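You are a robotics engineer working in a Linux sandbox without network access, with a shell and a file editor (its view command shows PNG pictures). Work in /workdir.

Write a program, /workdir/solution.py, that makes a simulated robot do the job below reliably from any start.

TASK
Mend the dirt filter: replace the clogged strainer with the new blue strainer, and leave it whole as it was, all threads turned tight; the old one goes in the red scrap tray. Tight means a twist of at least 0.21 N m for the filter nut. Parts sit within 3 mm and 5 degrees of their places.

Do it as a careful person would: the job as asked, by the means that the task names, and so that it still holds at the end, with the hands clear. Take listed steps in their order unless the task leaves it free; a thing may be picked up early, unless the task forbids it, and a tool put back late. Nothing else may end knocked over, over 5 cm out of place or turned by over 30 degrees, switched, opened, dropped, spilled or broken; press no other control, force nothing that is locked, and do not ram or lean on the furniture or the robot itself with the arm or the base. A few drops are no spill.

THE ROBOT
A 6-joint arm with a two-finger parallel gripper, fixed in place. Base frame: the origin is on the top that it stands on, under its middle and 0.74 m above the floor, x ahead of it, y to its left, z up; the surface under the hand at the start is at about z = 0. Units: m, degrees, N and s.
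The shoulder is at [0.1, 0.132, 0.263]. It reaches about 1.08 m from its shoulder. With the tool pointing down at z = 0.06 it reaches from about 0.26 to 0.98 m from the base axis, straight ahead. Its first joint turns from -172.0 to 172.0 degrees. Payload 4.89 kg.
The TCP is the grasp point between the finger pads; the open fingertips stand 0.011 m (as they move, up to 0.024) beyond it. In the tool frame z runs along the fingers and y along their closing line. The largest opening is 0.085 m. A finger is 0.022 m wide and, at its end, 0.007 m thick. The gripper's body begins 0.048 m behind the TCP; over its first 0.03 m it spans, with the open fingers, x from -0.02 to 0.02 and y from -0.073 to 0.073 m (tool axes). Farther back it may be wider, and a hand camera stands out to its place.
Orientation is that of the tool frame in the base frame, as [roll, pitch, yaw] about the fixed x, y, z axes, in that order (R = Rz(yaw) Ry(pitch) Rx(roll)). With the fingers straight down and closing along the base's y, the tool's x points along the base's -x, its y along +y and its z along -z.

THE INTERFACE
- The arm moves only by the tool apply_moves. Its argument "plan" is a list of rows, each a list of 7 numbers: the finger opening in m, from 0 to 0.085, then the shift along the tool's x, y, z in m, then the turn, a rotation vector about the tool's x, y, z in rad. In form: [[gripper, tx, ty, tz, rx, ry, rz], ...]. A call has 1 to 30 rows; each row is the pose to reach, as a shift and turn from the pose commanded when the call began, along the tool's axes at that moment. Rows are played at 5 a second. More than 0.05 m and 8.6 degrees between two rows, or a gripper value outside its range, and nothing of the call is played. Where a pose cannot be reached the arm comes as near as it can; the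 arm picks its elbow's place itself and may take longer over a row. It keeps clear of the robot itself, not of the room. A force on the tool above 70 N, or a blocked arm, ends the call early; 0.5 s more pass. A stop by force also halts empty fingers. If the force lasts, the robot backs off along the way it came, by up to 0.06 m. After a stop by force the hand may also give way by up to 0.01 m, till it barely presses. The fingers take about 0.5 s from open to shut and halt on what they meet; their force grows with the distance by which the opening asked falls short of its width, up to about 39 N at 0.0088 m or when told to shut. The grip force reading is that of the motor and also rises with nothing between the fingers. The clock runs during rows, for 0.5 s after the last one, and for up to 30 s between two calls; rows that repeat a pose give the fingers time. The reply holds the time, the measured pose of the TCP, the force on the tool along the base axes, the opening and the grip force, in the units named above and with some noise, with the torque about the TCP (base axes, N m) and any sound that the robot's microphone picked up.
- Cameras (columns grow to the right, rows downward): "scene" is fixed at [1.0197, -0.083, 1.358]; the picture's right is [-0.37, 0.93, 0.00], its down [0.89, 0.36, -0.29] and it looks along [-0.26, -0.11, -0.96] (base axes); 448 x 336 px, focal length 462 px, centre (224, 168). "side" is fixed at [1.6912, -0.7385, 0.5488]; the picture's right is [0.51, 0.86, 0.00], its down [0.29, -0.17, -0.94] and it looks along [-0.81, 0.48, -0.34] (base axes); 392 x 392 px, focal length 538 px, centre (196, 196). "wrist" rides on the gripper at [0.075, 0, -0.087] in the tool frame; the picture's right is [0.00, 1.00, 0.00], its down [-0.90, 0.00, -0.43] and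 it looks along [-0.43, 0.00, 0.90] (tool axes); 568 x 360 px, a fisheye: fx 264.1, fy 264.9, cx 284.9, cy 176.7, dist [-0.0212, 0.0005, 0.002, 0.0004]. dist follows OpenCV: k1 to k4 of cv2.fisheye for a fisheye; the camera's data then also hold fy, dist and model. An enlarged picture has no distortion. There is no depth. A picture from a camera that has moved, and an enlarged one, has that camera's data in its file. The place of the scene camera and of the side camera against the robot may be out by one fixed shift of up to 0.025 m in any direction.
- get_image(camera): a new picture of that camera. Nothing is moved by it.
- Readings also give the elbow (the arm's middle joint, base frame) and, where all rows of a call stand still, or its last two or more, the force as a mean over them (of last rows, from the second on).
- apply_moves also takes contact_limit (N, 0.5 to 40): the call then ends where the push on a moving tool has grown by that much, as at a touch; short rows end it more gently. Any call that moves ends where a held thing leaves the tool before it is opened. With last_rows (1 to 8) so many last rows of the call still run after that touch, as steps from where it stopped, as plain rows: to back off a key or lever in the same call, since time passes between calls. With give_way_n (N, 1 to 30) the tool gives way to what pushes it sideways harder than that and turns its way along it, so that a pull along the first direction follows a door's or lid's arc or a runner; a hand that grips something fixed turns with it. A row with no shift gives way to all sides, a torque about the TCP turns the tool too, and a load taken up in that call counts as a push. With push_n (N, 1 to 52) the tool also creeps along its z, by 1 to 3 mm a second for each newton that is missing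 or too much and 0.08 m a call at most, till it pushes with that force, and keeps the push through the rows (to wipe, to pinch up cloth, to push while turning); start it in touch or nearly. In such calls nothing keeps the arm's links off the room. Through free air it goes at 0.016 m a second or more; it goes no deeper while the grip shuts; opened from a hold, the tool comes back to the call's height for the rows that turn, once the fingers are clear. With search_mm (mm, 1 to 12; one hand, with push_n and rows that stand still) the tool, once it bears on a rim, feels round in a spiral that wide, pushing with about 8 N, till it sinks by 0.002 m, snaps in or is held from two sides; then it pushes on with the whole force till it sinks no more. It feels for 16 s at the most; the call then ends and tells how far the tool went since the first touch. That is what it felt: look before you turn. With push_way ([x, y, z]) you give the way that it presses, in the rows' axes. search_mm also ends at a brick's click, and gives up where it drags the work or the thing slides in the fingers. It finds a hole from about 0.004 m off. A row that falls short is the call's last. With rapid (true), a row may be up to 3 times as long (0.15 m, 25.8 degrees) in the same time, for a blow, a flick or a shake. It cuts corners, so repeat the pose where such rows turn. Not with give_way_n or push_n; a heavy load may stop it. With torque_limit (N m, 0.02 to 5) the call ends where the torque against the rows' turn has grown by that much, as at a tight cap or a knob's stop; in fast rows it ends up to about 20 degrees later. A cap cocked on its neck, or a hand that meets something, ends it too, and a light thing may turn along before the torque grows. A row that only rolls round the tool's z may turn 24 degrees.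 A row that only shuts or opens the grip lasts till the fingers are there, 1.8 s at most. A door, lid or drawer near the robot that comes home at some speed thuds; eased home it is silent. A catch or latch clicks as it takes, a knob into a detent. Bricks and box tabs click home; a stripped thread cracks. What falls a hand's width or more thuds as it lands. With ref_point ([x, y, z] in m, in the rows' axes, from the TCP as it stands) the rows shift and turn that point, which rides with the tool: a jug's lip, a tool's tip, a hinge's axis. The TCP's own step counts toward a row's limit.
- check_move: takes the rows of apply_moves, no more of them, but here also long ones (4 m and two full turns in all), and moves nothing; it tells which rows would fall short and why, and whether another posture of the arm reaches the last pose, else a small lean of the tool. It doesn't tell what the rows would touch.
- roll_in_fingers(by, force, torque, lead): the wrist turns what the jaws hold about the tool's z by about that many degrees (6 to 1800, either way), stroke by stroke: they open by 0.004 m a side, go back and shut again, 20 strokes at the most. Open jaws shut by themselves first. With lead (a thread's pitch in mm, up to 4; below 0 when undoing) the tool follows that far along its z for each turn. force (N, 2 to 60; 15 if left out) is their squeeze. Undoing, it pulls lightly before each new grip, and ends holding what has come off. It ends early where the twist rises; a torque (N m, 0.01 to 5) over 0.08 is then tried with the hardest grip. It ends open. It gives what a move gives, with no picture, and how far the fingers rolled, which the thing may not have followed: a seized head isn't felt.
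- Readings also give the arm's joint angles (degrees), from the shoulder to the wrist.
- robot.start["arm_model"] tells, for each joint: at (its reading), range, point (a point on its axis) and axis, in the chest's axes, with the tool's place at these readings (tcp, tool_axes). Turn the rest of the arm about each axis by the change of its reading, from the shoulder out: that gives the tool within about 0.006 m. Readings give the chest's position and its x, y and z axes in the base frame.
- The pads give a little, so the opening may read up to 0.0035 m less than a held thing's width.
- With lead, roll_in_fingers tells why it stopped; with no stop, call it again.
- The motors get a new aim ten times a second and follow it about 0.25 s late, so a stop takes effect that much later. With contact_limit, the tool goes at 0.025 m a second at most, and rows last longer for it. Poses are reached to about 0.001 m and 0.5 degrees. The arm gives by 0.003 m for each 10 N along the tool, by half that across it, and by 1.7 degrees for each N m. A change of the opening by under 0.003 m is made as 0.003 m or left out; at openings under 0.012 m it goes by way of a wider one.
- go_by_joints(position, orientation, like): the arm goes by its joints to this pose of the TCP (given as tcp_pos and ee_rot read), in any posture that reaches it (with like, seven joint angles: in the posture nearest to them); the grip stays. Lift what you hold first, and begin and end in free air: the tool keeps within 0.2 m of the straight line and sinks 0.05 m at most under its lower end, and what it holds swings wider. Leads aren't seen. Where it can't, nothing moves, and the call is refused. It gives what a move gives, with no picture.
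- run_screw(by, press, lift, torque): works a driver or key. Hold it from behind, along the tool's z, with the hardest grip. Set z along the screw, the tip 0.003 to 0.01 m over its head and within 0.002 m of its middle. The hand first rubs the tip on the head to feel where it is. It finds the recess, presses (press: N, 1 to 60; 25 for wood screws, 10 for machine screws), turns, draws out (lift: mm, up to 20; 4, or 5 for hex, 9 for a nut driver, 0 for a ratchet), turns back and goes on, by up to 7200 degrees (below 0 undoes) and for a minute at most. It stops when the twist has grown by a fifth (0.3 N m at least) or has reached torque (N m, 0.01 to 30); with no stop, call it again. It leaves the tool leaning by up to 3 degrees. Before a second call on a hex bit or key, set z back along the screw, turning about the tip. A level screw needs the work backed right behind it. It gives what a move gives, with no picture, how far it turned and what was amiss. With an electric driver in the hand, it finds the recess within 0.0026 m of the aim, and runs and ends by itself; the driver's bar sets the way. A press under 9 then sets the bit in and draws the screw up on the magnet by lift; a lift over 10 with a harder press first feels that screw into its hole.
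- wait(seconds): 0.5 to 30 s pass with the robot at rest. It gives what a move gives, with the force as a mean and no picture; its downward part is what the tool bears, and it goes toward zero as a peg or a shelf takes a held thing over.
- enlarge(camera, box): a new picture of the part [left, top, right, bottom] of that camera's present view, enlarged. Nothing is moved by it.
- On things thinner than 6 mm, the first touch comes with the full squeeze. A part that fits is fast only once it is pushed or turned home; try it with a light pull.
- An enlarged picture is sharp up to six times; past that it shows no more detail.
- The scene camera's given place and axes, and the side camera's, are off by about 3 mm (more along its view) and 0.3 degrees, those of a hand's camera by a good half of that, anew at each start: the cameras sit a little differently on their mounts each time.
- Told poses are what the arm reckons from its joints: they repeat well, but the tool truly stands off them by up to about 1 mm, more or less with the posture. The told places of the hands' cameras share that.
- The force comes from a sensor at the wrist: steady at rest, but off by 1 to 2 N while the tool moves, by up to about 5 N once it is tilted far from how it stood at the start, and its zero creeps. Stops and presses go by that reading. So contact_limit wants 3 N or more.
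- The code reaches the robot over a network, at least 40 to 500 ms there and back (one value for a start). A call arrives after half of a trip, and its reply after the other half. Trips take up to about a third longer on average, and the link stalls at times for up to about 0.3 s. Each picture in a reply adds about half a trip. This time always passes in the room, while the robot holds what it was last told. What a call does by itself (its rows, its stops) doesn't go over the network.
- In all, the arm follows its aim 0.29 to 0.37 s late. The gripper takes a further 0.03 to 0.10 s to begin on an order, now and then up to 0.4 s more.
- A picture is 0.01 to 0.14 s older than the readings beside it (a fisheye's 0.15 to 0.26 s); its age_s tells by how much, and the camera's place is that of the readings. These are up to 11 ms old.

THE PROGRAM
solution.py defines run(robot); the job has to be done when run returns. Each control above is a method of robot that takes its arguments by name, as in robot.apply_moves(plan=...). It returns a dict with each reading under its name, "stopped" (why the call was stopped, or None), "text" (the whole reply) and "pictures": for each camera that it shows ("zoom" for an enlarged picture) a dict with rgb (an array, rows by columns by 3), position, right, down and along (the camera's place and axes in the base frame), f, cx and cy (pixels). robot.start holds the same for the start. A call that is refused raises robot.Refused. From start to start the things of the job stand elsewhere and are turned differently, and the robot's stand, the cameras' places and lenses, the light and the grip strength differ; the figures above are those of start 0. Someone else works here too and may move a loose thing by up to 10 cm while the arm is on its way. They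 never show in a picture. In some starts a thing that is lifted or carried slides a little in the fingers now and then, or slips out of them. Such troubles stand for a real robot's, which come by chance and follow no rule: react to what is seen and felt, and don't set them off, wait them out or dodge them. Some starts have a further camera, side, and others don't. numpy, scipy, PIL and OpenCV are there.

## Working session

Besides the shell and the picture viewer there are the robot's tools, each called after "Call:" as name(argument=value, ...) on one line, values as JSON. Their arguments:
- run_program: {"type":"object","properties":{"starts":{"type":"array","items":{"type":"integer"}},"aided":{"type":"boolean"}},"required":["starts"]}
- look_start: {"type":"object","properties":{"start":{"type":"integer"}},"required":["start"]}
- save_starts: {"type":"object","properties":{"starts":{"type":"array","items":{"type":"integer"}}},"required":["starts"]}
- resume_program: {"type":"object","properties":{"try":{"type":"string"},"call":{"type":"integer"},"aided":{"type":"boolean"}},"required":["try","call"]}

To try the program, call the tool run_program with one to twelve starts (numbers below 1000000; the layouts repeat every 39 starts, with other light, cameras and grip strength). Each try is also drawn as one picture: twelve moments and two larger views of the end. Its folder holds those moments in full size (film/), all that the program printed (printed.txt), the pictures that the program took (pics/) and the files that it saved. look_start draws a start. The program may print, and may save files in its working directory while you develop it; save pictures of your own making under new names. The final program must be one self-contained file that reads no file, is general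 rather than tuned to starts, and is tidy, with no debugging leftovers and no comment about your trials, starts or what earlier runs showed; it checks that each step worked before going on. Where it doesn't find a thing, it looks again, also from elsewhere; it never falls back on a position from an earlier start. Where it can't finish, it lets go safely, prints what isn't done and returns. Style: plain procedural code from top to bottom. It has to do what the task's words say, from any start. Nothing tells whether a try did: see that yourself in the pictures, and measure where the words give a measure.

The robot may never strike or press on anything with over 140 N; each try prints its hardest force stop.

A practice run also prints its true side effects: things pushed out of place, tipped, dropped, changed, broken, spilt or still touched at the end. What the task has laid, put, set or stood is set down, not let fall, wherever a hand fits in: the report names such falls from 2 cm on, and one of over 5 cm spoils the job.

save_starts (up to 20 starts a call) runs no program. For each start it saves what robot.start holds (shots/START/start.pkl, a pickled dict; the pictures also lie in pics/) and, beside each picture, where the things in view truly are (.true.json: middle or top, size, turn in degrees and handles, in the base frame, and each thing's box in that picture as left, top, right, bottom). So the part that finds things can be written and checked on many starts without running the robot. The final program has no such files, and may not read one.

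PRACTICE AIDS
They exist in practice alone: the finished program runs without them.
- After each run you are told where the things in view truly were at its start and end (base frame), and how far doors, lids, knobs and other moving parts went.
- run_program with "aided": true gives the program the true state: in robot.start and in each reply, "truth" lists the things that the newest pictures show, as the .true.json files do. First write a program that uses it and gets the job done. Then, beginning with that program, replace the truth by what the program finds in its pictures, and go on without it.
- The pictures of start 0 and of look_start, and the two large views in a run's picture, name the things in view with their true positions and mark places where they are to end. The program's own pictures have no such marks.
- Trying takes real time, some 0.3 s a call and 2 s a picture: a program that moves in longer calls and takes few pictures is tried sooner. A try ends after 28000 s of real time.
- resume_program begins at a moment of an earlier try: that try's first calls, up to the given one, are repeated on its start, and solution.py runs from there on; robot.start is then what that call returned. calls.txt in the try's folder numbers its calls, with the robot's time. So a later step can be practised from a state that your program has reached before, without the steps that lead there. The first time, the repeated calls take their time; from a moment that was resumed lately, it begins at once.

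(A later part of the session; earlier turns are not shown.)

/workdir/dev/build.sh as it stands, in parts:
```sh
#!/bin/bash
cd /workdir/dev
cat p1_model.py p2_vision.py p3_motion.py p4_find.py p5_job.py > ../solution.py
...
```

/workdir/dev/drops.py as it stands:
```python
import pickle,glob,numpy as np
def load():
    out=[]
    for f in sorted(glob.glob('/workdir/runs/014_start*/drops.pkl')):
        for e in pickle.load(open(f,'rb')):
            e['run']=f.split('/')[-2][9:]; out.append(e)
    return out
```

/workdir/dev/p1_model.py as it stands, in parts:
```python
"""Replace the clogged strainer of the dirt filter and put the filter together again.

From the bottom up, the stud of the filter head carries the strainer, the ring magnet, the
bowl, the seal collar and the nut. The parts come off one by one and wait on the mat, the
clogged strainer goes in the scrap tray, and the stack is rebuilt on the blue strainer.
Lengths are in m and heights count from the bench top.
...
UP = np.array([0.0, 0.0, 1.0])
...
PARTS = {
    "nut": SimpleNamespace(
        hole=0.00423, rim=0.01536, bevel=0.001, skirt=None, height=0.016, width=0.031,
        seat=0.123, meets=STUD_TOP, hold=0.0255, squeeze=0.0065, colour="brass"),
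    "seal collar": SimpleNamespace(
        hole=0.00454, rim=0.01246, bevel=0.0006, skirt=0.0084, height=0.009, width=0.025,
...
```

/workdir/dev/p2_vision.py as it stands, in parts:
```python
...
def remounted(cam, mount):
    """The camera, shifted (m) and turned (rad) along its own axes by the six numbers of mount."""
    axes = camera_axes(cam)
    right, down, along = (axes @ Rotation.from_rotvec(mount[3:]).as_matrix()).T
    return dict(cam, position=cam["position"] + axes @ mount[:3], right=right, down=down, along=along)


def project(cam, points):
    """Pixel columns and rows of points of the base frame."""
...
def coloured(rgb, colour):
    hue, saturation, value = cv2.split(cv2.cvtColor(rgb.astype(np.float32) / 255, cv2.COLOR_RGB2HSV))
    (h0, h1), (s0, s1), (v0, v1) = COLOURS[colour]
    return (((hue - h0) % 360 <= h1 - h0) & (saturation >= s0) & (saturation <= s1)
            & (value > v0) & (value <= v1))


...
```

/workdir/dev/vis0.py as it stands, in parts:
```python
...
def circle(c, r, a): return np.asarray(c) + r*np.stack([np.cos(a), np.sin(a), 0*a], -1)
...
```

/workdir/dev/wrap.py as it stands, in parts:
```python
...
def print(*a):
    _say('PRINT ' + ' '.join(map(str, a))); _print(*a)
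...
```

View /tmp/drop_a.png

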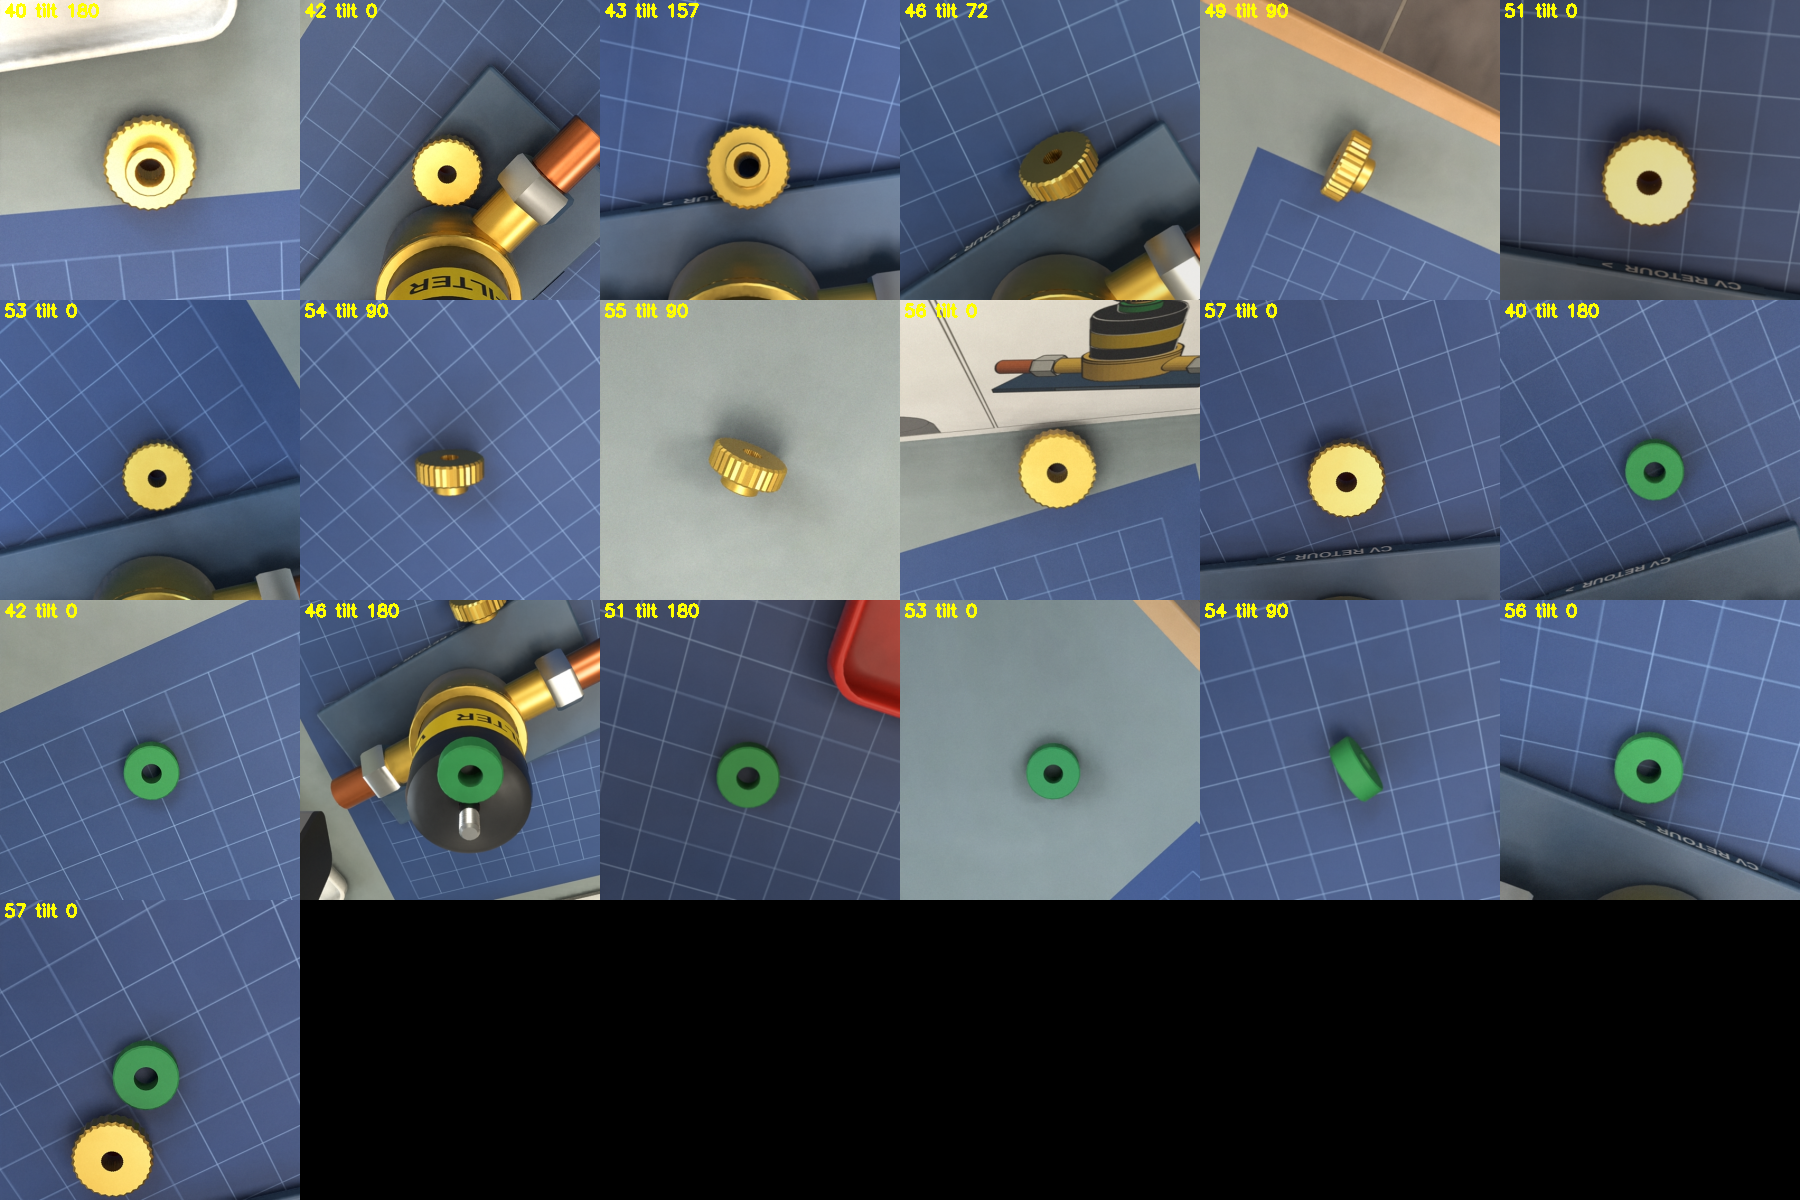

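View /tmp/drop_b.png

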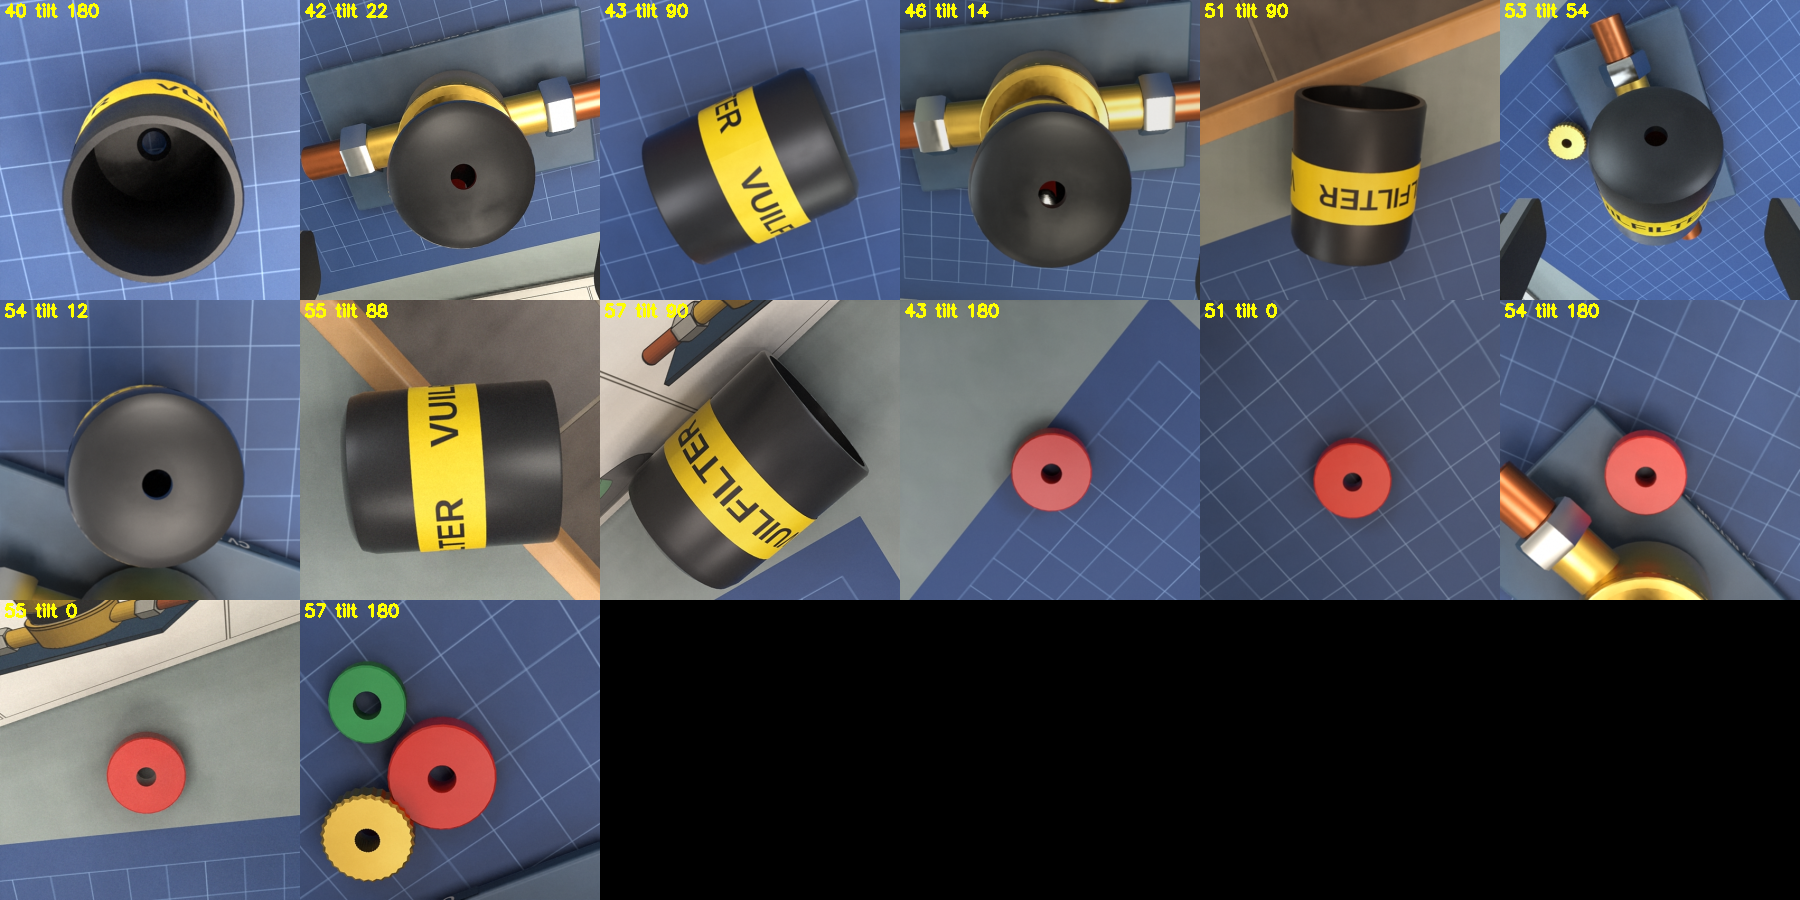

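View /tmp/drop_c.png

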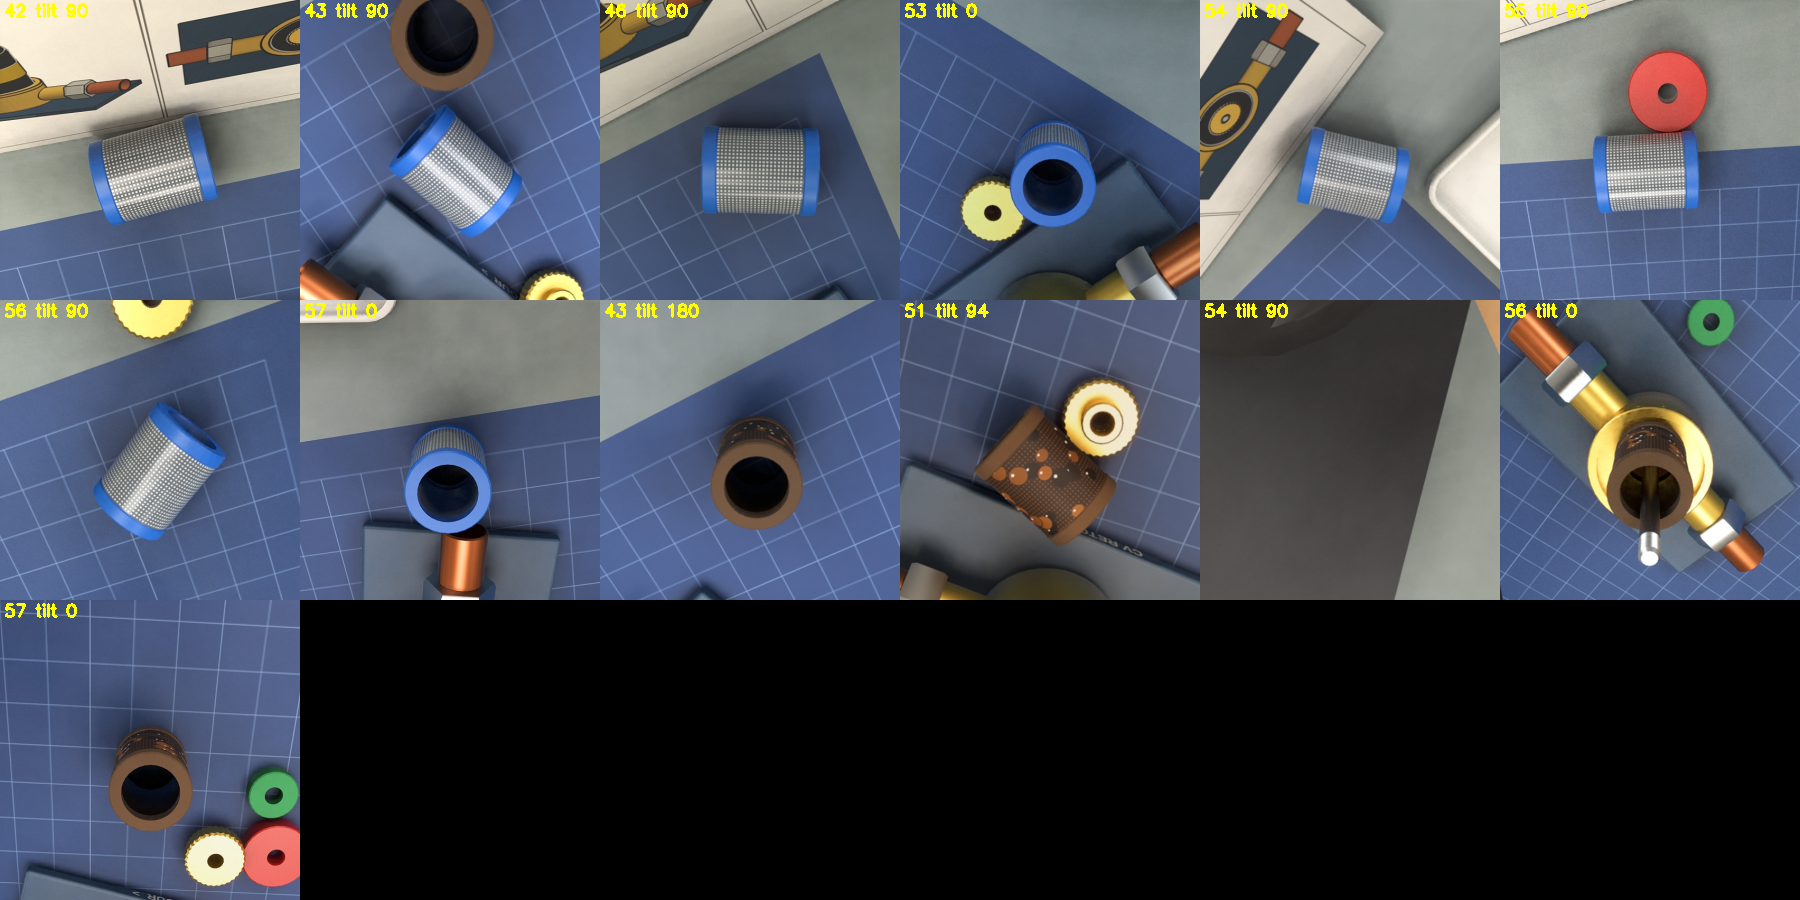

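```bash
cd /workdir && cat > dev/t6.py <<'E'
import sys,time; sys.path.insert(0,'/workdir/dev')
from drops import *
exec(open('/workdir/dev/p1_model.py').read()+open('/workdir/dev/p2_vision.py').read())
PROFILE={'nut':[(0.0075,0),(0.0157,0.0065),(0.0157,0.0155)],'seal collar':[(0.0124,0.0002),(0.0124,0.0088)],
 'bowl':[(0.0275,0),(0.0275,0.061),(0.0261,0.0654),(0.02,0.0675)],'ring magnet':[(0.018,0.0002),(0.018,0.0118)],
 'clogged strainer':[(0.018,0),(0.018,0.046)],'blue strainer':[(0.018,0),(0.018,0.046)]}
for k,v in PROFILE.items(): PARTS[k].profile=np.array(v)
def unit(v): return v/np.maximum(np.linalg.norm(v,axis=-1,keepdims=True),1e-9)
def farthest(part, axes, ways):
    along=(ways*axes).sum(-1,keepdims=True)
    across=ways-along*axes
    radius,height=(part.profile-[0,part.height/2]).T
    best=(radius*np.linalg.norm(across,axis=-1,keepdims=True)+height*along).argmax(-1)[...,None]
    return radius[best]*unit(across)+height[best]*axes
def outline(part,cam,middles,axes):
    sight=unit(middles.mean(0)-cam['position'])
    first=unit(np.cross(sight,[1,0,0])); ang=np.arange(36)*np.pi/18
    ways=np.outer(np.cos(ang),first)+np.outer(np.sin(ang),np.cross(sight,first))
    return middles[:,None]+farthest(part,axes[:,None],ways),ways
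def score(part,cam,pic,middles,axes,band):
    pts,ways=outline(part,cam,middles,axes)
    vals=[]
    for s in (-1,1):
        u,v=project(cam,pts+s*band*ways)
        vals.append(cv2.remap(pic,u.astype(np.float32),v.astype(np.float32),cv2.INTER_LINEAR,borderMode=cv2.BORDER_REPLICATE))
    i,o=vals
    return (i[...,3]*np.minimum(np.linalg.norm((i-o)[...,:3],axis=2)/0.4,1)).mean(1)
def fit_body(part,cams,around,spread):
    rng=np.random.default_rng(0)
    n=6000
    sight=around-cams[0]['position']
    middles=around+rng.uniform(-1,1,(n,3))*[spread,spread,0]+np.outer(rng.uniform(-0.012,0.02,n),sight/sight[2])
    axes=unit(rng.normal(size=(n,3)))
    for band in (0.004,0.003,0.0025,0.002,0.0015,0.0012,0.001,0.0008,0.0008):
        tot=0
        for cam in cams:
            sig=0.4*band*cam['f']/np.linalg.norm(around-cam['position'])
            pic=cv2.GaussianBlur(np.dstack([np.log(cam['rgb'].astype(np.float32)+20),coloured(cam['rgb'],part.colour).astype(np.float32)]),(0,0),sig)
            tot=tot+score(part,cam,pic,middles,axes,band)/len(cams)
        o=np.argsort(-tot); best=(middles[o[0]],axes[o[0]],tot[o[0]])
        keep=np.repeat(o[:60],30)
        middles=middles[keep]+rng.normal(size=(len(keep),3))*band*0.6
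        axes=unit(axes[keep]+rng.normal(size=(len(keep),3))*band*40)
    return best
if __name__=='__main__':
    D=[e for e in load() if e['truth'] and e['truth']['centre'][2]>-0.01]
    rng=np.random.default_rng(1); cells=[]
    for e in sorted(D,key=lambda e:e['name']):
        part=PARTS[e['name']]; z=[c for k,c in e['views'] if k=='zoom']; c=np.array(e['truth']['centre'])
        t0=time.time(); around=c+rng.uniform(-1,1,3)*0.008
        m1,a1,s1=fit_body(part,z[1:2],around,0.02)
        m,a,s=fit_body(part,z[1:],around,0.02)
        print(f"{e['name']:17s}{e['run']} tilt {e['truth']['tilt']:4d} | 1 view {np.round((m1-c)*1000)} {np.degrees(np.arccos(a1[2])):4.0f} {s1:.2f} | 2 views {np.round((m-c)*1000)} {np.degrees(np.arccos(a[2])):4.0f} {s:.2f}  {time.time()-t0:.1f}s")
        im=z[0]['rgb'].copy(); pts,_=outline(part,z[0],m[None],a[None]); u,v=project(z[0],pts[0])
        for x,y in zip(u,v): cv2.circle(im,(int(x),int(y)),3,(255,0,255),-1)
        u,v=project(z[0],np.array([m,m+0.03*a])); cv2.arrowedLine(im,(int(u[0]),int(v[0])),(int(u[1]),int(v[1])),(255,255,255),3)
        cells.append(cv2.resize(im,(220,220),interpolation=cv2.INTER_AREA))
    while len(cells)%8: cells.append(cells[0]*0)
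    cv2.imwrite('/tmp/fit.png',np.vstack([np.hstack(cells[i:i+8]) for i in range(0,len(cells),8)])[...,::-1])
E
python3 dev/t6.py
```

```text
blue strainer    42 tilt   90 | 1 view [ 1.  2. -5.]   90 0.94 | 2 views [1. 0. 0.]   91 0.67  0.9s
blue strainer    43 tilt   90 | 1 view [ 3. -1. -6.]   88 1.00 | 2 views [ 1. -1. -1.]   91 0.92  0.8s
blue strainer    46 tilt   90 | 1 view [-0. -0. -4.]   92 1.00 | 2 views [ 1.  0. -1.]   88 0.96  0.8s
blue strainer    53 tilt    0 | 1 view [ 6.  5. -0.]  159 0.94 | 2 views [ 0.  1. -1.]    1 0.97  0.9s
blue strainer    54 tilt   90 | 1 view [ 1.  3. -5.]   91 0.88 | 2 views [ 0.  1. -1.]   89 0.78  0.8s
blue strainer    55 tilt   90 | 1 view [-0.  1. -4.]   87 0.98 | 2 views [-0. -0. -1.]   89 0.88  0.8s
blue strainer    56 tilt   90 | 1 view [ 0.  2. -5.]   93 1.00 | 2 views [ 1.  0. -1.]   91 0.98  0.8s
blue strainer    57 tilt    0 | 1 view [ 7.  5. -3.]  160 0.93 | 2 views [4. 3. 1.]  162 0.76  0.8s
bowl             40 tilt  180 | 1 view [ 5. -7. -4.]   19 0.90 | 2 views [-2.  2.  0.]   10 0.67  0.8s
bowl             42 tilt   22 | 1 view [13. -7. -0.]   28 0.89 | 2 views [ 2.  4. -0.]   22 0.66  0.8s
bowl             43 tilt   90 | 1 view [-2. -1. -7.]   96 0.79 | 2 views [ 1. -1. -2.]   85 0.57  0.8s
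bowl             46 tilt   14 | 1 view [ 3. 16. -3.]  148 0.88 | 2 views [-3. -2.  1.]   19 0.62  0.8s
bowl             51 tilt   90 | 1 view [-0. -3. -5.]   99 0.98 | 2 views [-0. -2. -1.]   91 0.89  0.8s
bowl             53 tilt   54 | 1 view [ 1.  0. -2.]   53 0.92 | 2 views [-0.  0. -0.]   52 0.87  0.8s
bowl             54 tilt   12 | 1 view [13. -4. -4.]  156 0.86 | 2 views [ 0.  2. -0.]   13 0.69  0.8s
bowl             55 tilt   88 | 1 view [ 1. -1. -5.]   87 0.94 | 2 views [-0.  0. -0.]   88 0.84  0.8s
bowl             57 tilt   90 | 1 view [-0.  2. -4.]   88 0.98 | 2 views [ 1. -0. -3.]   93 0.85  0.8s
clogged strainer 43 tilt  180 | 1 view [ 6. -1. -4.]  166 0.86 | 2 views [ 5. -0. -1.]  164 0.65  0.8s
clogged strainer 51 tilt   94 | 1 view [ 1. -4. -8.]   92 0.98 | 2 views [-1. -2. -2.]   94 0.66  0.8s
clogged strainer 54 tilt   90 | 1 view [11. -8.  1.]   97 0.00 | 2 views [11. -8.  1.]   97 0.00  0.7s
clogged strainer 56 tilt    0 | 1 view [-0.  0. -1.]  178 0.89 | 2 views [-0.  0. -1.]    1 0.88  0.8s
clogged strainer 57 tilt    0 | 1 view [ 5. -6.  1.]   21 0.88 | 2 views [-0. -1. -1.]  179 0.70  0.8s
nut              40 tilt  180 | 1 view [  5.   2. -18.]  163 1.00 | 2 views [-0.  1. -5.]   31 0.96  0.8s
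nut              42 tilt    0 | 1 view [  5.   8. -19.]  160 1.00 | 2 views [-1. -4.  0.]   67 0.72  0.8s
nut              43 tilt  157 | 1 view [  3.  -6. -18.]  130 1.00 | 2 views [ 1.  2. -1.]  127 0.67  0.8s
nut              46 tilt   72 | 1 view [  7.   1. -17.]  103 0.75 | 2 views [ 1.  0. -1.]   87 0.52  0.8s
nut              49 tilt   90 | 1 view [ 3. -1. -8.]   89 0.99 | 2 views [0. 0. 1.]   89 0.89  0.7s
nut              51 tilt    0 | 1 view [  3.  -8. -22.]  123 1.00 | 2 views [ 2. -5.  1.]   67 0.79  0.7s
nut              53 tilt    0 | 1 view [  1.   9. -15.]  158 1.00 | 2 views [ 2. -3.  0.]   66 0.74  0.7s
nut              54 tilt   90 | 1 view [ -1.  -4. -16.]   95 0.99 | 2 views [ -1.  -4. -15.]   95 0.74  0.7s
nut              55 tilt   90 | 1 view [  2.  -2. -11.]   91 1.00 | 2 views [ 0. -0. -1.]   90 0.98  0.8s
nut              56 tilt    0 | 1 view [ -2.   6. -15.]  156 1.00 | 2 views [ 0. -1.  0.]   15 0.98  0.8s
nut              57 tilt    0 | 1 view [  6.  -7. -23.]  163 1.00 | 2 views [-3.  0.  1.]   65 0.78  0.8s
ring magnet      43 tilt  180 | 1 view [  6.  -3. -13.]  161 1.00 | 2 views [ 2. -0.  0.]  164 0.75  0.8s
ring magnet      51 tilt    0 | 1 view [ -2.  -7. -16.]  162 1.00 | 2 views [-0. -1. -0.]   16 0.91  0.7s
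ring magnet      54 tilt  180 | 1 view [  5.  -3. -16.]   21 1.00 | 2 views [ 0.  0. -1.]   14 0.93  0.8s
ring magnet      55 tilt    0 | 1 view [  2.   4. -13.]  160 1.00 | 2 views [-0. -1. -0.]  165 0.84  0.7s
ring magnet      57 tilt  180 | 1 view [  2.  -4. -14.]  168 1.00 | 2 views [-1. -0. -0.]   17 0.77  0.7s
seal collar      40 tilt  180 | 1 view [ 1. -3. -9.]  163 1.00 | 2 views [ 1. -1. -2.]    8 0.99  0.7s
seal collar      42 tilt    0 | 1 view [ -1.  -5. -13.]  161 1.00 | 2 views [-0. -0.  0.]   46 0.99  0.8s
seal collar      46 tilt  180 | 1 view [ 3.  0. -5.]    7 1.00 | 2 views [ 0. -0. -0.]  166 0.96  0.8s
seal collar      51 tilt  180 | 1 view [ -4.  -5. -14.]  160 1.00 | 2 views [-1. -2. -1.]  167 0.97  0.8s
seal collar      53 tilt    0 | 1 view [ 2. -1. -7.]  168 0.99 | 2 views [ 0. -0. -1.]    7 0.98  0.8s
seal collar      54 tilt   90 | 1 view [  1.  -2. -13.]   91 0.99 | 2 views [ 1.  1. -1.]   90 0.95  0.8s
seal collar      56 tilt    0 | 1 view [ 2. -3. -9.]  167 1.00 | 2 views [ 0. -0.  0.]   47 0.99  0.7s
seal collar      57 tilt    0 | 1 view [ 1. -2. -9.]  166 1.00 | 2 views [-0.  0. -0.]    3 0.98  0.8s
```

```bash
cd /workdir && python3 - <<'E'
import re
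s=open('dev/t6.py').read()
a=s.index('def fit_body'); b=s.index("if __name__")
s=s[:a]+'''def fit_body(part,cams,around,spread):
    rng=np.random.default_rng(0)
    n=150
    axes=unit(rng.normal(size=(n,3)))
    axes[:60,2]=0; axes[60:70]=[UP,-UP]*5; axes=unit(axes)
    middles=np.tile(around,(n,1))
    stray=spread/2
    for band in np.geomspace(0.005,0.0008,14):
        tries=4500//n
        first=np.arange(tries)[:,None]>0
        middles=(middles[:,None]+first*rng.normal(size=(n,tries,3))*stray).reshape(-1,3)
        axes=unit(axes[:,None]+first*rng.normal(size=(n,tries,3))*0.06).reshape(-1,3)
        tot=0
        for cam in cams:
            sig=0.4*band*cam['f']/np.linalg.norm(around-cam['position'])
            pic=cv2.GaussianBlur(np.dstack([np.log(cam['rgb'].astype(np.float32)+20),coloured(cam['rgb'],part.colour).astype(np.float32)]),(0,0),sig)
            tot=tot+score(part,cam,pic,middles,axes,band)/len(cams)
        best=tot.reshape(n,tries).argmax(1)+np.arange(n)*tries
        n=int(n*0.85)
        best=best[np.argsort(-tot[best])[:n]]
        middles,axes=middles[best],axes[best]
        stray=max(stray*0.6,band*0.5)
    return middles[0],axes[0],tot[best[0]]
'''+s[b:]
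s=s.replace("fit_body(part,z[1:2],around,0.02)","fit_body(part,z[1:],around,0.02)").replace("m,a,s=fit_body(part,z[1:],","m,a,s=fit_body(part,z,").replace('2 views','3 views').replace('1 view','2 view')
open('dev/t6.py','w').write(s)
E
python3 dev/t6.py
```

```text
blue strainer    42 tilt   90 | 2 view [1. 0. 0.]   90 0.68 | 3 views [ 1. -0. -0.]   89 0.67  3.7s
blue strainer    43 tilt   90 | 2 view [ 1. -1. -1.]   91 0.92 | 3 views [ 1. -1. -1.]   92 0.93  3.2s
blue strainer    46 tilt   90 | 2 view [ 1.  0. -1.]   89 0.96 | 3 views [ 1.  0. -0.]   89 0.91  3.2s
blue strainer    53 tilt    0 | 2 view [ 0.  0. -0.]  179 0.97 | 3 views [ 0.  0. -0.]    1 0.97  3.1s
blue strainer    54 tilt   90 | 2 view [ 0.  1. -1.]   91 0.79 | 3 views [ 0.  1. -1.]   89 0.81  3.1s
blue strainer    55 tilt   90 | 2 view [-1. -0. -0.]   89 0.87 | 3 views [-0. -0. -0.]   89 0.80  3.2s
blue strainer    56 tilt   90 | 2 view [ 1.  0. -1.]   90 0.98 | 3 views [ 1.  0. -1.]   90 0.98  3.2s
blue strainer    57 tilt    0 | 2 view [-0. -1. -1.]  179 0.96 | 3 views [-0. -1. -1.]  179 0.97  3.3s
bowl             40 tilt  180 | 2 view [-2.  2.  1.]   10 0.66 | 3 views [-3. -4. -8.]  169 0.65  3.3s
bowl             42 tilt   22 | 2 view [-2. -1. -5.]  159 0.68 | 3 views [ 0. -1. -1.]   21 0.67  3.3s
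bowl             43 tilt   90 | 2 view [ 1. -1. -1.]   85 0.58 | 3 views [ 3.  3. -2.]   88 0.56  4.0s
bowl             46 tilt   14 | 2 view [ 2. -1. -5.]  166 0.66 | 3 views [ 2. -1. -6.]  165 0.67  3.3s
bowl             51 tilt   90 | 2 view [-0. -2. -0.]   90 0.89 | 3 views [-0. -2. -1.]   90 0.90  4.0s
bowl             53 tilt   54 | 2 view [-0.  0. -0.]   52 0.87 | 3 views [-0.  0. -0.]   53 0.79  3.2s
bowl             54 tilt   12 | 2 view [ 6. -4. -8.]  166 0.66 | 3 views [ 0. -0. -1.]   12 0.66  4.0s
bowl             55 tilt   88 | 2 view [-0.  0. -1.]   88 0.84 | 3 views [-0.  0. -1.]   89 0.88  3.2s
bowl             57 tilt   90 | 2 view [ 1. -0. -3.]   91 0.86 | 3 views [ 0. -1. -1.]   91 0.83  3.9s
clogged strainer 43 tilt  180 | 2 view [ 1. -0. -2.]  179 0.67 | 3 views [ 0. -0. -2.]    1 0.69  3.9s
clogged strainer 51 tilt   94 | 2 view [-1. -2. -2.]   86 0.66 | 3 views [-0. -2. -2.]   94 0.68  4.0s
clogged strainer 54 tilt   90 | 2 view [ 6.  6. -0.]   90 0.00 | 3 views [ 6.  6. -0.]   90 0.00  3.9s
clogged strainer 56 tilt    0 | 2 view [-0.  0. -1.]    1 0.87 | 3 views [-0.  0. -1.]  180 0.86  3.9s
clogged strainer 57 tilt    0 | 2 view [-1. -0. -1.]    1 0.70 | 3 views [-0. -0. -1.]  179 0.74  3.9s
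nut              40 tilt  180 | 2 view [ 2. -2. -0.]  150 0.96 | 3 views [-0.  0. -6.]   23 0.95  4.0s
nut              42 tilt    0 | 2 view [-1. -4.  1.]   67 0.73 | 3 views [-1. -0.  1.]   34 0.68  4.0s
nut              43 tilt  157 | 2 view [-1.  2. -5.]   59 0.68 | 3 views [ 0. -3. -5.]   59 0.72  4.0s
nut              46 tilt   72 | 2 view [ 1. -0.  1.]   93 0.51 | 3 views [ 1. -0.  3.]  104 0.49  4.1s
nut              49 tilt   90 | 2 view [0. 0. 1.]   90 0.89 | 3 views [0. 0. 1.]   91 0.90  4.0s
nut              51 tilt    0 | 2 view [ 2. -4.  1.]   65 0.79 | 3 views [ 0. -1.  0.]   30 0.71  3.9s
nut              53 tilt    0 | 2 view [ 2. -3.  0.]   66 0.73 | 3 views [-0.  0.  0.]   30 0.68  3.9s
nut              54 tilt   90 | 2 view [ -1.  -4. -14.]   96 0.74 | 3 views [ -4.  -0. -29.]   78 0.59  3.9s
nut              55 tilt   90 | 2 view [ 0.  0. -1.]   92 0.98 | 3 views [-0. -0. -1.]   89 0.98  3.9s
nut              56 tilt    0 | 2 view [-1.  0.  5.]  165 0.98 | 3 views [-2. -1.  1.]   25 0.97  3.8s
nut              57 tilt    0 | 2 view [-4.  0.  1.]   64 0.78 | 3 views [ 1. -3.  7.]  141 0.69  3.9s
ring magnet      43 tilt  180 | 2 view [ 1. -0.  0.]   16 0.76 | 3 views [ 1. -0. -0.]  166 0.73  3.8s
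ring magnet      51 tilt    0 | 2 view [-0. -1. -0.]   16 0.91 | 3 views [-1. -1. -1.]  168 0.87  3.8s
ring magnet      54 tilt  180 | 2 view [ 0.  0. -2.]   15 0.94 | 3 views [-0.  0. -1.]    8 0.93  3.6s
ring magnet      55 tilt    0 | 2 view [-0. -1. -0.]   14 0.83 | 3 views [-0. -1. -1.]  171 0.78  3.5s
ring magnet      57 tilt  180 | 2 view [-1.  0.  2.]  163 0.77 | 3 views [-1.  0. -1.]  171 0.74  3.6s
seal collar      40 tilt  180 | 2 view [ 1. -1. -2.]  175 0.99 | 3 views [ 0. -1. -2.]    3 0.99  3.5s
seal collar      42 tilt    0 | 2 view [-0. -0.  0.]  135 0.99 | 3 views [-0. -0. -1.]  177 0.99  3.6s
seal collar      46 tilt  180 | 2 view [ 0. -0. -0.]  169 0.97 | 3 views [ 0. -0. -0.]    1 0.97  3.8s
seal collar      51 tilt  180 | 2 view [-0. -2. -0.]   45 0.98 | 3 views [-1. -2. -1.]  177 0.98  3.8s
seal collar      53 tilt    0 | 2 view [ 0. -0. -1.]  174 0.98 | 3 views [ 0. -0. -1.]  178 0.98  3.7s
seal collar      54 tilt   90 | 2 view [ 1.  1. -1.]   91 0.95 | 3 views [ 1.  1. -1.]   91 0.94  3.7s
seal collar      56 tilt    0 | 2 view [ 0. -0.  0.]  134 0.99 | 3 views [ 0. -0. -0.]    3 0.99  3.9s
seal collar      57 tilt    0 | 2 view [-0. -0. -0.]  135 0.99 | 3 views [-0. -0. -0.]  178 0.99  3.5s
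```

View /tmp/fit.png

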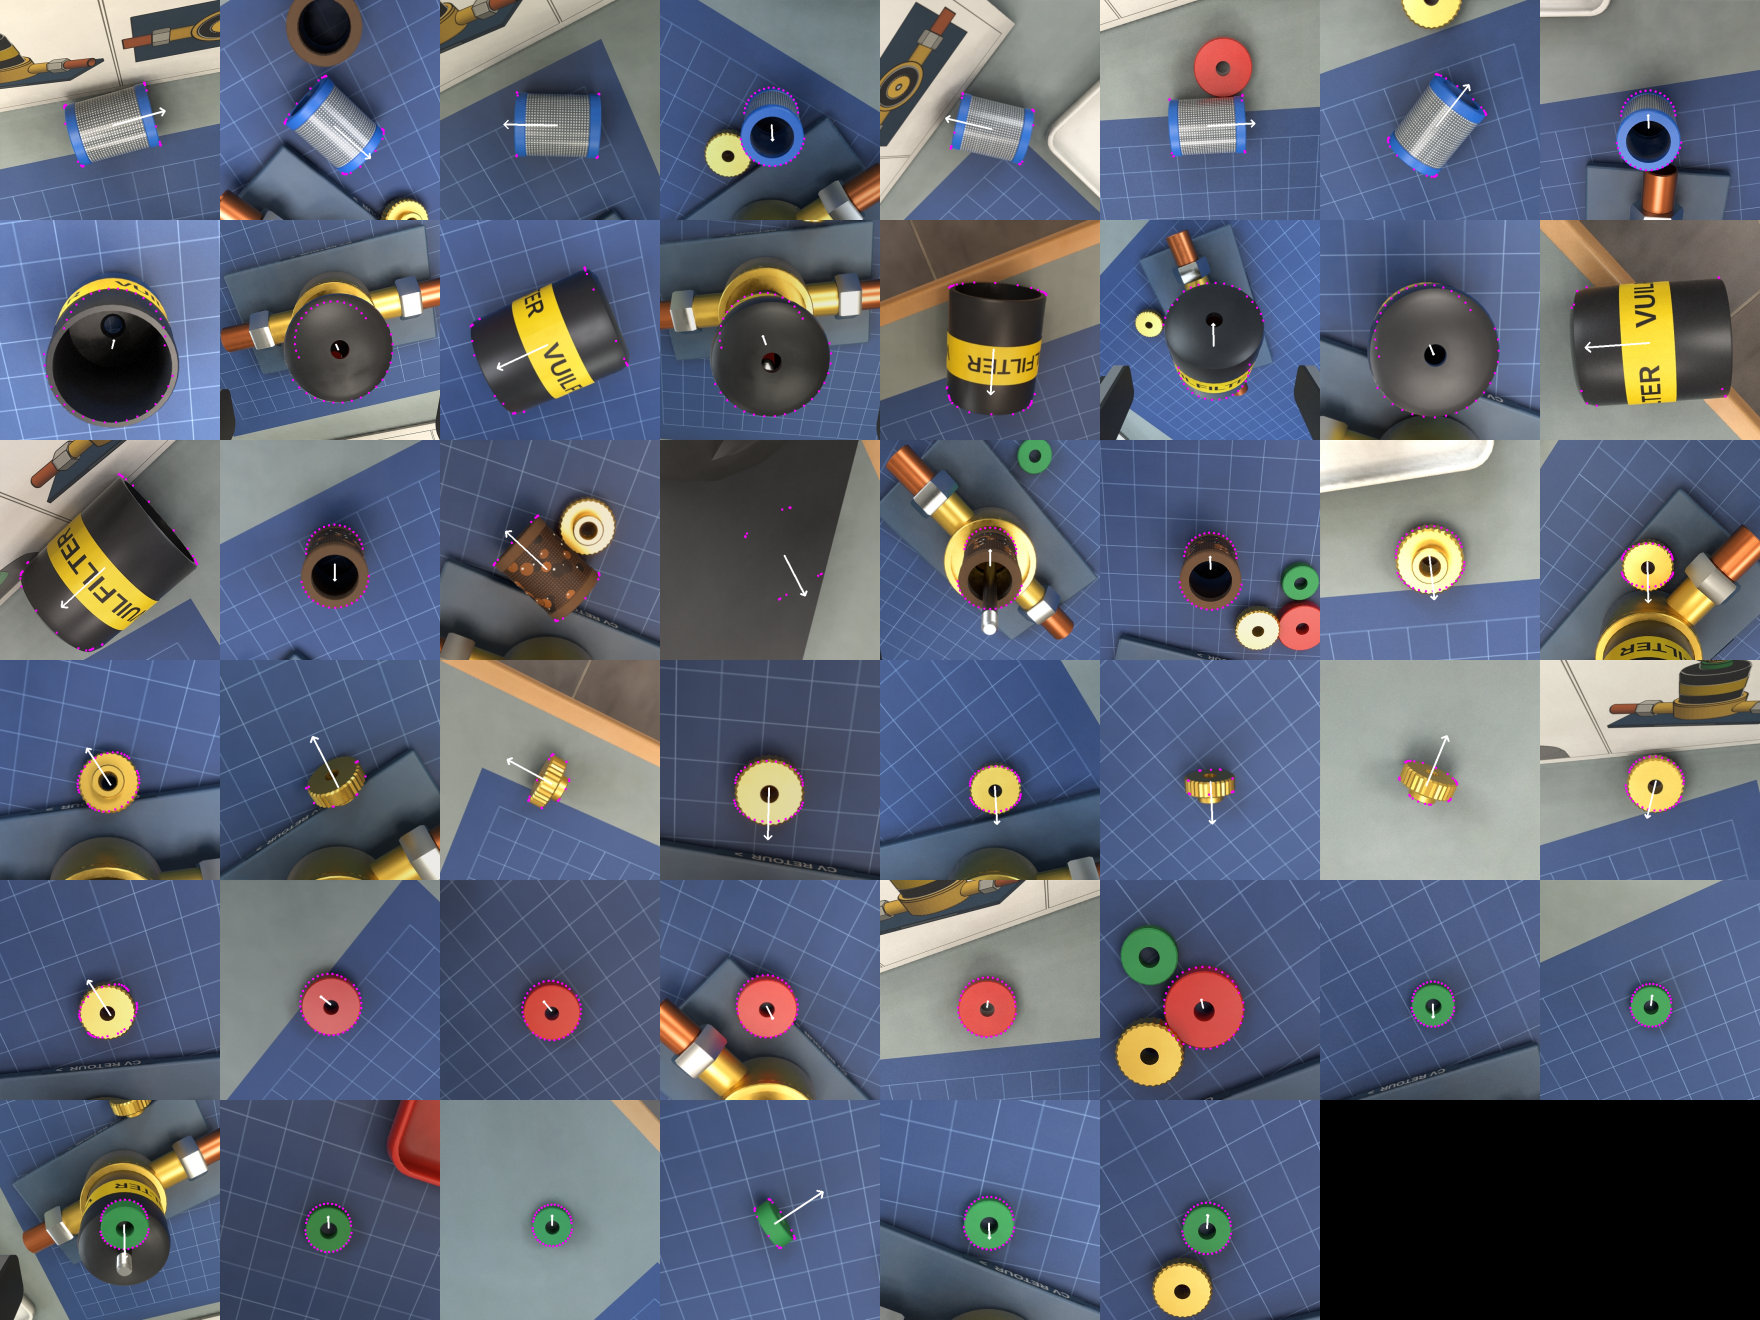

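```bash
cd /workdir && python3 - <<'E'
s=open('dev/t6.py').read()
a=s.index('def farthest'); b=s.index("def fit_body")
s=s[:a]+'''COLOURS.update({'dark brass':((22,85),(0.18,1.0),(0.05,1.0)),'dark red':((335,375),(0.4,1.0),(0.08,1.0)),'dark brown':((0,55),(0.15,0.9),(0.05,0.8)),'grey':((0,360),(0,0.3),(0.2,1.0))})
for k,v in {'nut':['dark brass'],'seal collar':['green'],'bowl':['black','yellow'],'ring magnet':['dark red'],'clogged strainer':['dark brown'],'blue strainer':['blue','grey']}.items(): PARTS[k].tints=v
def outline(part,cam,middles,axes):
    sight=middles.mean(0)-cam['position']
    first=unit(np.cross(sight,[1,0,0])); ang=np.arange(32)*np.pi/16
    ways=np.outer(np.cos(ang),first)+np.outer(np.sin(ang),np.cross(unit(sight),first))
    along=axes@ways.T
    extent=np.max([(r*np.sqrt(1-np.minimum(along**2,1))+h*along)/(1+h*axes@sight/(sight@sight))[:,None] for r,h in part.profile-[0,part.height/2]],axis=0)
    reach=(extent[:,None]/np.maximum(ways@ways.T,1e-3)).min(axis=2)
    return middles[:,None]+reach[...,None]*ways,ways
def score(part,cam,pic,middles,axes,band):
    pts,ways=outline(part,cam,middles,axes)
    vals=[]
    for s in (-1,1):
        u,v=project(cam,pts+s*band*ways)
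        vals.append(cv2.remap(pic,u.astype(np.float32),v.astype(np.float32),cv2.INTER_LINEAR,borderMode=cv2.BORDER_REPLICATE))
    i,o=vals
    return (i[...,3]*np.tanh(np.linalg.norm((i-o)[...,:3],axis=2)/0.4)).mean(1)
'''+s[b:]
s=s.replace("coloured(cam['rgb'],part.colour).astype","np.any([coloured(cam['rgb'],c) for c in part.tints],axis=0).astype")
open('dev/t6.py','w').write(s)
E
python3 dev/t6.py
```

```text
blue strainer    42 tilt   90 | 2 view [-2. -3.  6.]   97 0.62 | 3 views [-2. -4.  4.]   97 0.63  4.8s
blue strainer    43 tilt   90 | 2 view [-3. -5.  2.]   75 0.69 | 3 views [ 3. -4. -6.]   89 0.69  4.8s
blue strainer    46 tilt   90 | 2 view [ -1.   1. -11.]  101 0.69 | 3 views [ -1.   2. -11.]  108 0.62  4.7s
blue strainer    53 tilt    0 | 2 view [ 0.  0. -2.]    1 0.85 | 3 views [ 0.  0. -1.]    1 0.86  4.6s
blue strainer    54 tilt   90 | 2 view [  1.  -1. -12.]   79 0.64 | 3 views [ 2.  3. -5.]   92 0.59  4.6s
blue strainer    55 tilt   90 | 2 view [-1. -3. -0.]   11 0.59 | 3 views [-3. -0.  3.]   92 0.59  4.9s
blue strainer    56 tilt   90 | 2 view [-1.  0. -6.]   86 0.67 | 3 views [ 0.  1. -6.]  102 0.63  4.7s
blue strainer    57 tilt    0 | 2 view [-0. -1. -2.]  179 0.85 | 3 views [ 0. -1. -2.]  178 0.85  5.0s
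bowl             40 tilt  180 | 2 view [ 1. -1. -2.]    5 0.75 | 3 views [ 0. -2. -3.]    5 0.73  4.8s
bowl             42 tilt   22 | 2 view [-4. -1. -9.]  159 0.78 | 3 views [ 1.  5. -3.]   18 0.76  5.3s
bowl             43 tilt   90 | 2 view [-2. -4. -6.]   93 0.58 | 3 views [ 3.  4. -5.]   86 0.50  5.7s
bowl             46 tilt   14 | 2 view [ 1.  6. -3.]   12 0.76 | 3 views [  2.  -2. -10.]  166 0.82  5.2s
bowl             51 tilt   90 | 2 view [-3. -2. -2.]   93 0.63 | 3 views [-1. -1. -3.]   85 0.62  5.5s
bowl             53 tilt   54 | 2 view [ 1. -8. -7.]  127 0.72 | 3 views [ 1. -8. -6.]  127 0.68  5.0s
bowl             54 tilt   12 | 2 view [ 6. -3. -3.]   14 0.67 | 3 views [-0.  0. -3.]   11 0.73  5.6s
bowl             55 tilt   88 | 2 view [-10.   6. -17.]  103 0.66 | 3 views [ 2. -1.  1.]   73 0.55  5.1s
bowl             57 tilt   90 | 2 view [-2. -1.  5.]   74 0.64 | 3 views [ 2.  1. -4.]   89 0.62  5.7s
clogged strainer 43 tilt  180 | 2 view [ 1. -0. -3.]  180 0.69 | 3 views [ 1. -0. -3.]  180 0.70  5.0s
clogged strainer 51 tilt   94 | 2 view [ 1. -1.  0.]  105 0.50 | 3 views [-0. -5. -7.]   94 0.54  4.4s
clogged strainer 54 tilt   90 | 2 view [-34.  49.   0.]   55 0.00 | 3 views [-34.  31.   4.]   48 0.00  4.3s
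clogged strainer 56 tilt    0 | 2 view [-0.  0. -2.]  180 0.80 | 3 views [-0.  0. -3.]  180 0.82  4.8s
clogged strainer 57 tilt    0 | 2 view [-1. -1. -3.]    1 0.67 | 3 views [-1. -0. -2.]    0 0.70  5.0s
nut              40 tilt  180 | 2 view [ 4.  2. -5.]   63 0.89 | 3 views [ 2. -0. -1.]  155 0.84  5.0s
nut              42 tilt    0 | 2 view [0. 1. 7.]  153 0.87 | 3 views [1. 0. 8.]  148 0.88  4.9s
nut              43 tilt  157 | 2 view [-2.  1. -5.]   58 0.89 | 3 views [ 1. -2. -0.]  153 0.87  5.1s
nut              46 tilt   72 | 2 view [ 1. -0.  1.]   77 0.82 | 3 views [ 1. -0.  0.]   77 0.84  5.1s
nut              49 tilt   90 | 2 view [0. 0. 2.]   93 0.75 | 3 views [0. 1. 1.]   93 0.73  5.1s
nut              51 tilt    0 | 2 view [-0. -1.  7.]  158 0.87 | 3 views [-1. -3.  6.]  153 0.86  4.9s
nut              53 tilt    0 | 2 view [2. 0. 6.]  145 0.79 | 3 views [2. 1. 6.]  150 0.81  4.9s
nut              54 tilt   90 | 2 view [-1.  1. -1.]   97 0.67 | 3 views [-1.  1. -1.]   97 0.64  4.8s
nut              55 tilt   90 | 2 view [ 0.  0. -0.]   93 0.73 | 3 views [ 0.  0. -1.]   93 0.74  4.9s
nut              56 tilt    0 | 2 view [ 0. -0.  5.]  154 0.91 | 3 views [-1. -0.  5.]  168 0.91  5.0s
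nut              57 tilt    0 | 2 view [-4.  1.  1.]   66 0.82 | 3 views [-1. -2.  7.]  148 0.83  5.0s
ring magnet      43 tilt  180 | 2 view [ 1. -0. -0.]  166 0.83 | 3 views [ 1. -0. -1.]  173 0.83  4.8s
ring magnet      51 tilt    0 | 2 view [-1. -1. -2.]   10 0.93 | 3 views [-1. -1. -2.]    3 0.93  4.8s
ring magnet      54 tilt  180 | 2 view [-0.  0. -3.]  175 0.94 | 3 views [-0.  0. -3.]    1 0.95  4.9s
ring magnet      55 tilt    0 | 2 view [-0. -0. -2.]  172 0.83 | 3 views [-0. -1. -2.]  176 0.83  4.9s
ring magnet      57 tilt  180 | 2 view [-1.  0.  0.]  135 0.85 | 3 views [-1. -0. -2.]    9 0.87  5.0s
seal collar      40 tilt  180 | 2 view [ 0. -1. -2.]  175 0.88 | 3 views [ 0. -1. -2.]    3 0.89  4.9s
seal collar      42 tilt    0 | 2 view [-1. -0. -0.]   46 0.88 | 3 views [-0. -0. -1.]  176 0.88  4.9s
seal collar      46 tilt  180 | 2 view [ 0. -0. -2.]  178 0.86 | 3 views [ 0. -0. -2.]  179 0.89  5.0s
seal collar      51 tilt  180 | 2 view [-1. -2. -1.]  164 0.85 | 3 views [-1. -2. -2.]    5 0.86  4.9s
seal collar      53 tilt    0 | 2 view [ 0. -0. -1.]    0 0.86 | 3 views [ 0. -0. -1.]    1 0.86  4.8s
seal collar      54 tilt   90 | 2 view [1. 1. 0.]   90 0.82 | 3 views [ 1.  1. -0.]   91 0.81  4.9s
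seal collar      56 tilt    0 | 2 view [ 0. -0.  0.]  134 0.89 | 3 views [ 0. -0. -1.]    6 0.88  5.0s
seal collar      57 tilt    0 | 2 view [-0. -0. -1.]  134 0.89 | 3 views [-0. -0. -1.]    2 0.88  5.0s
```

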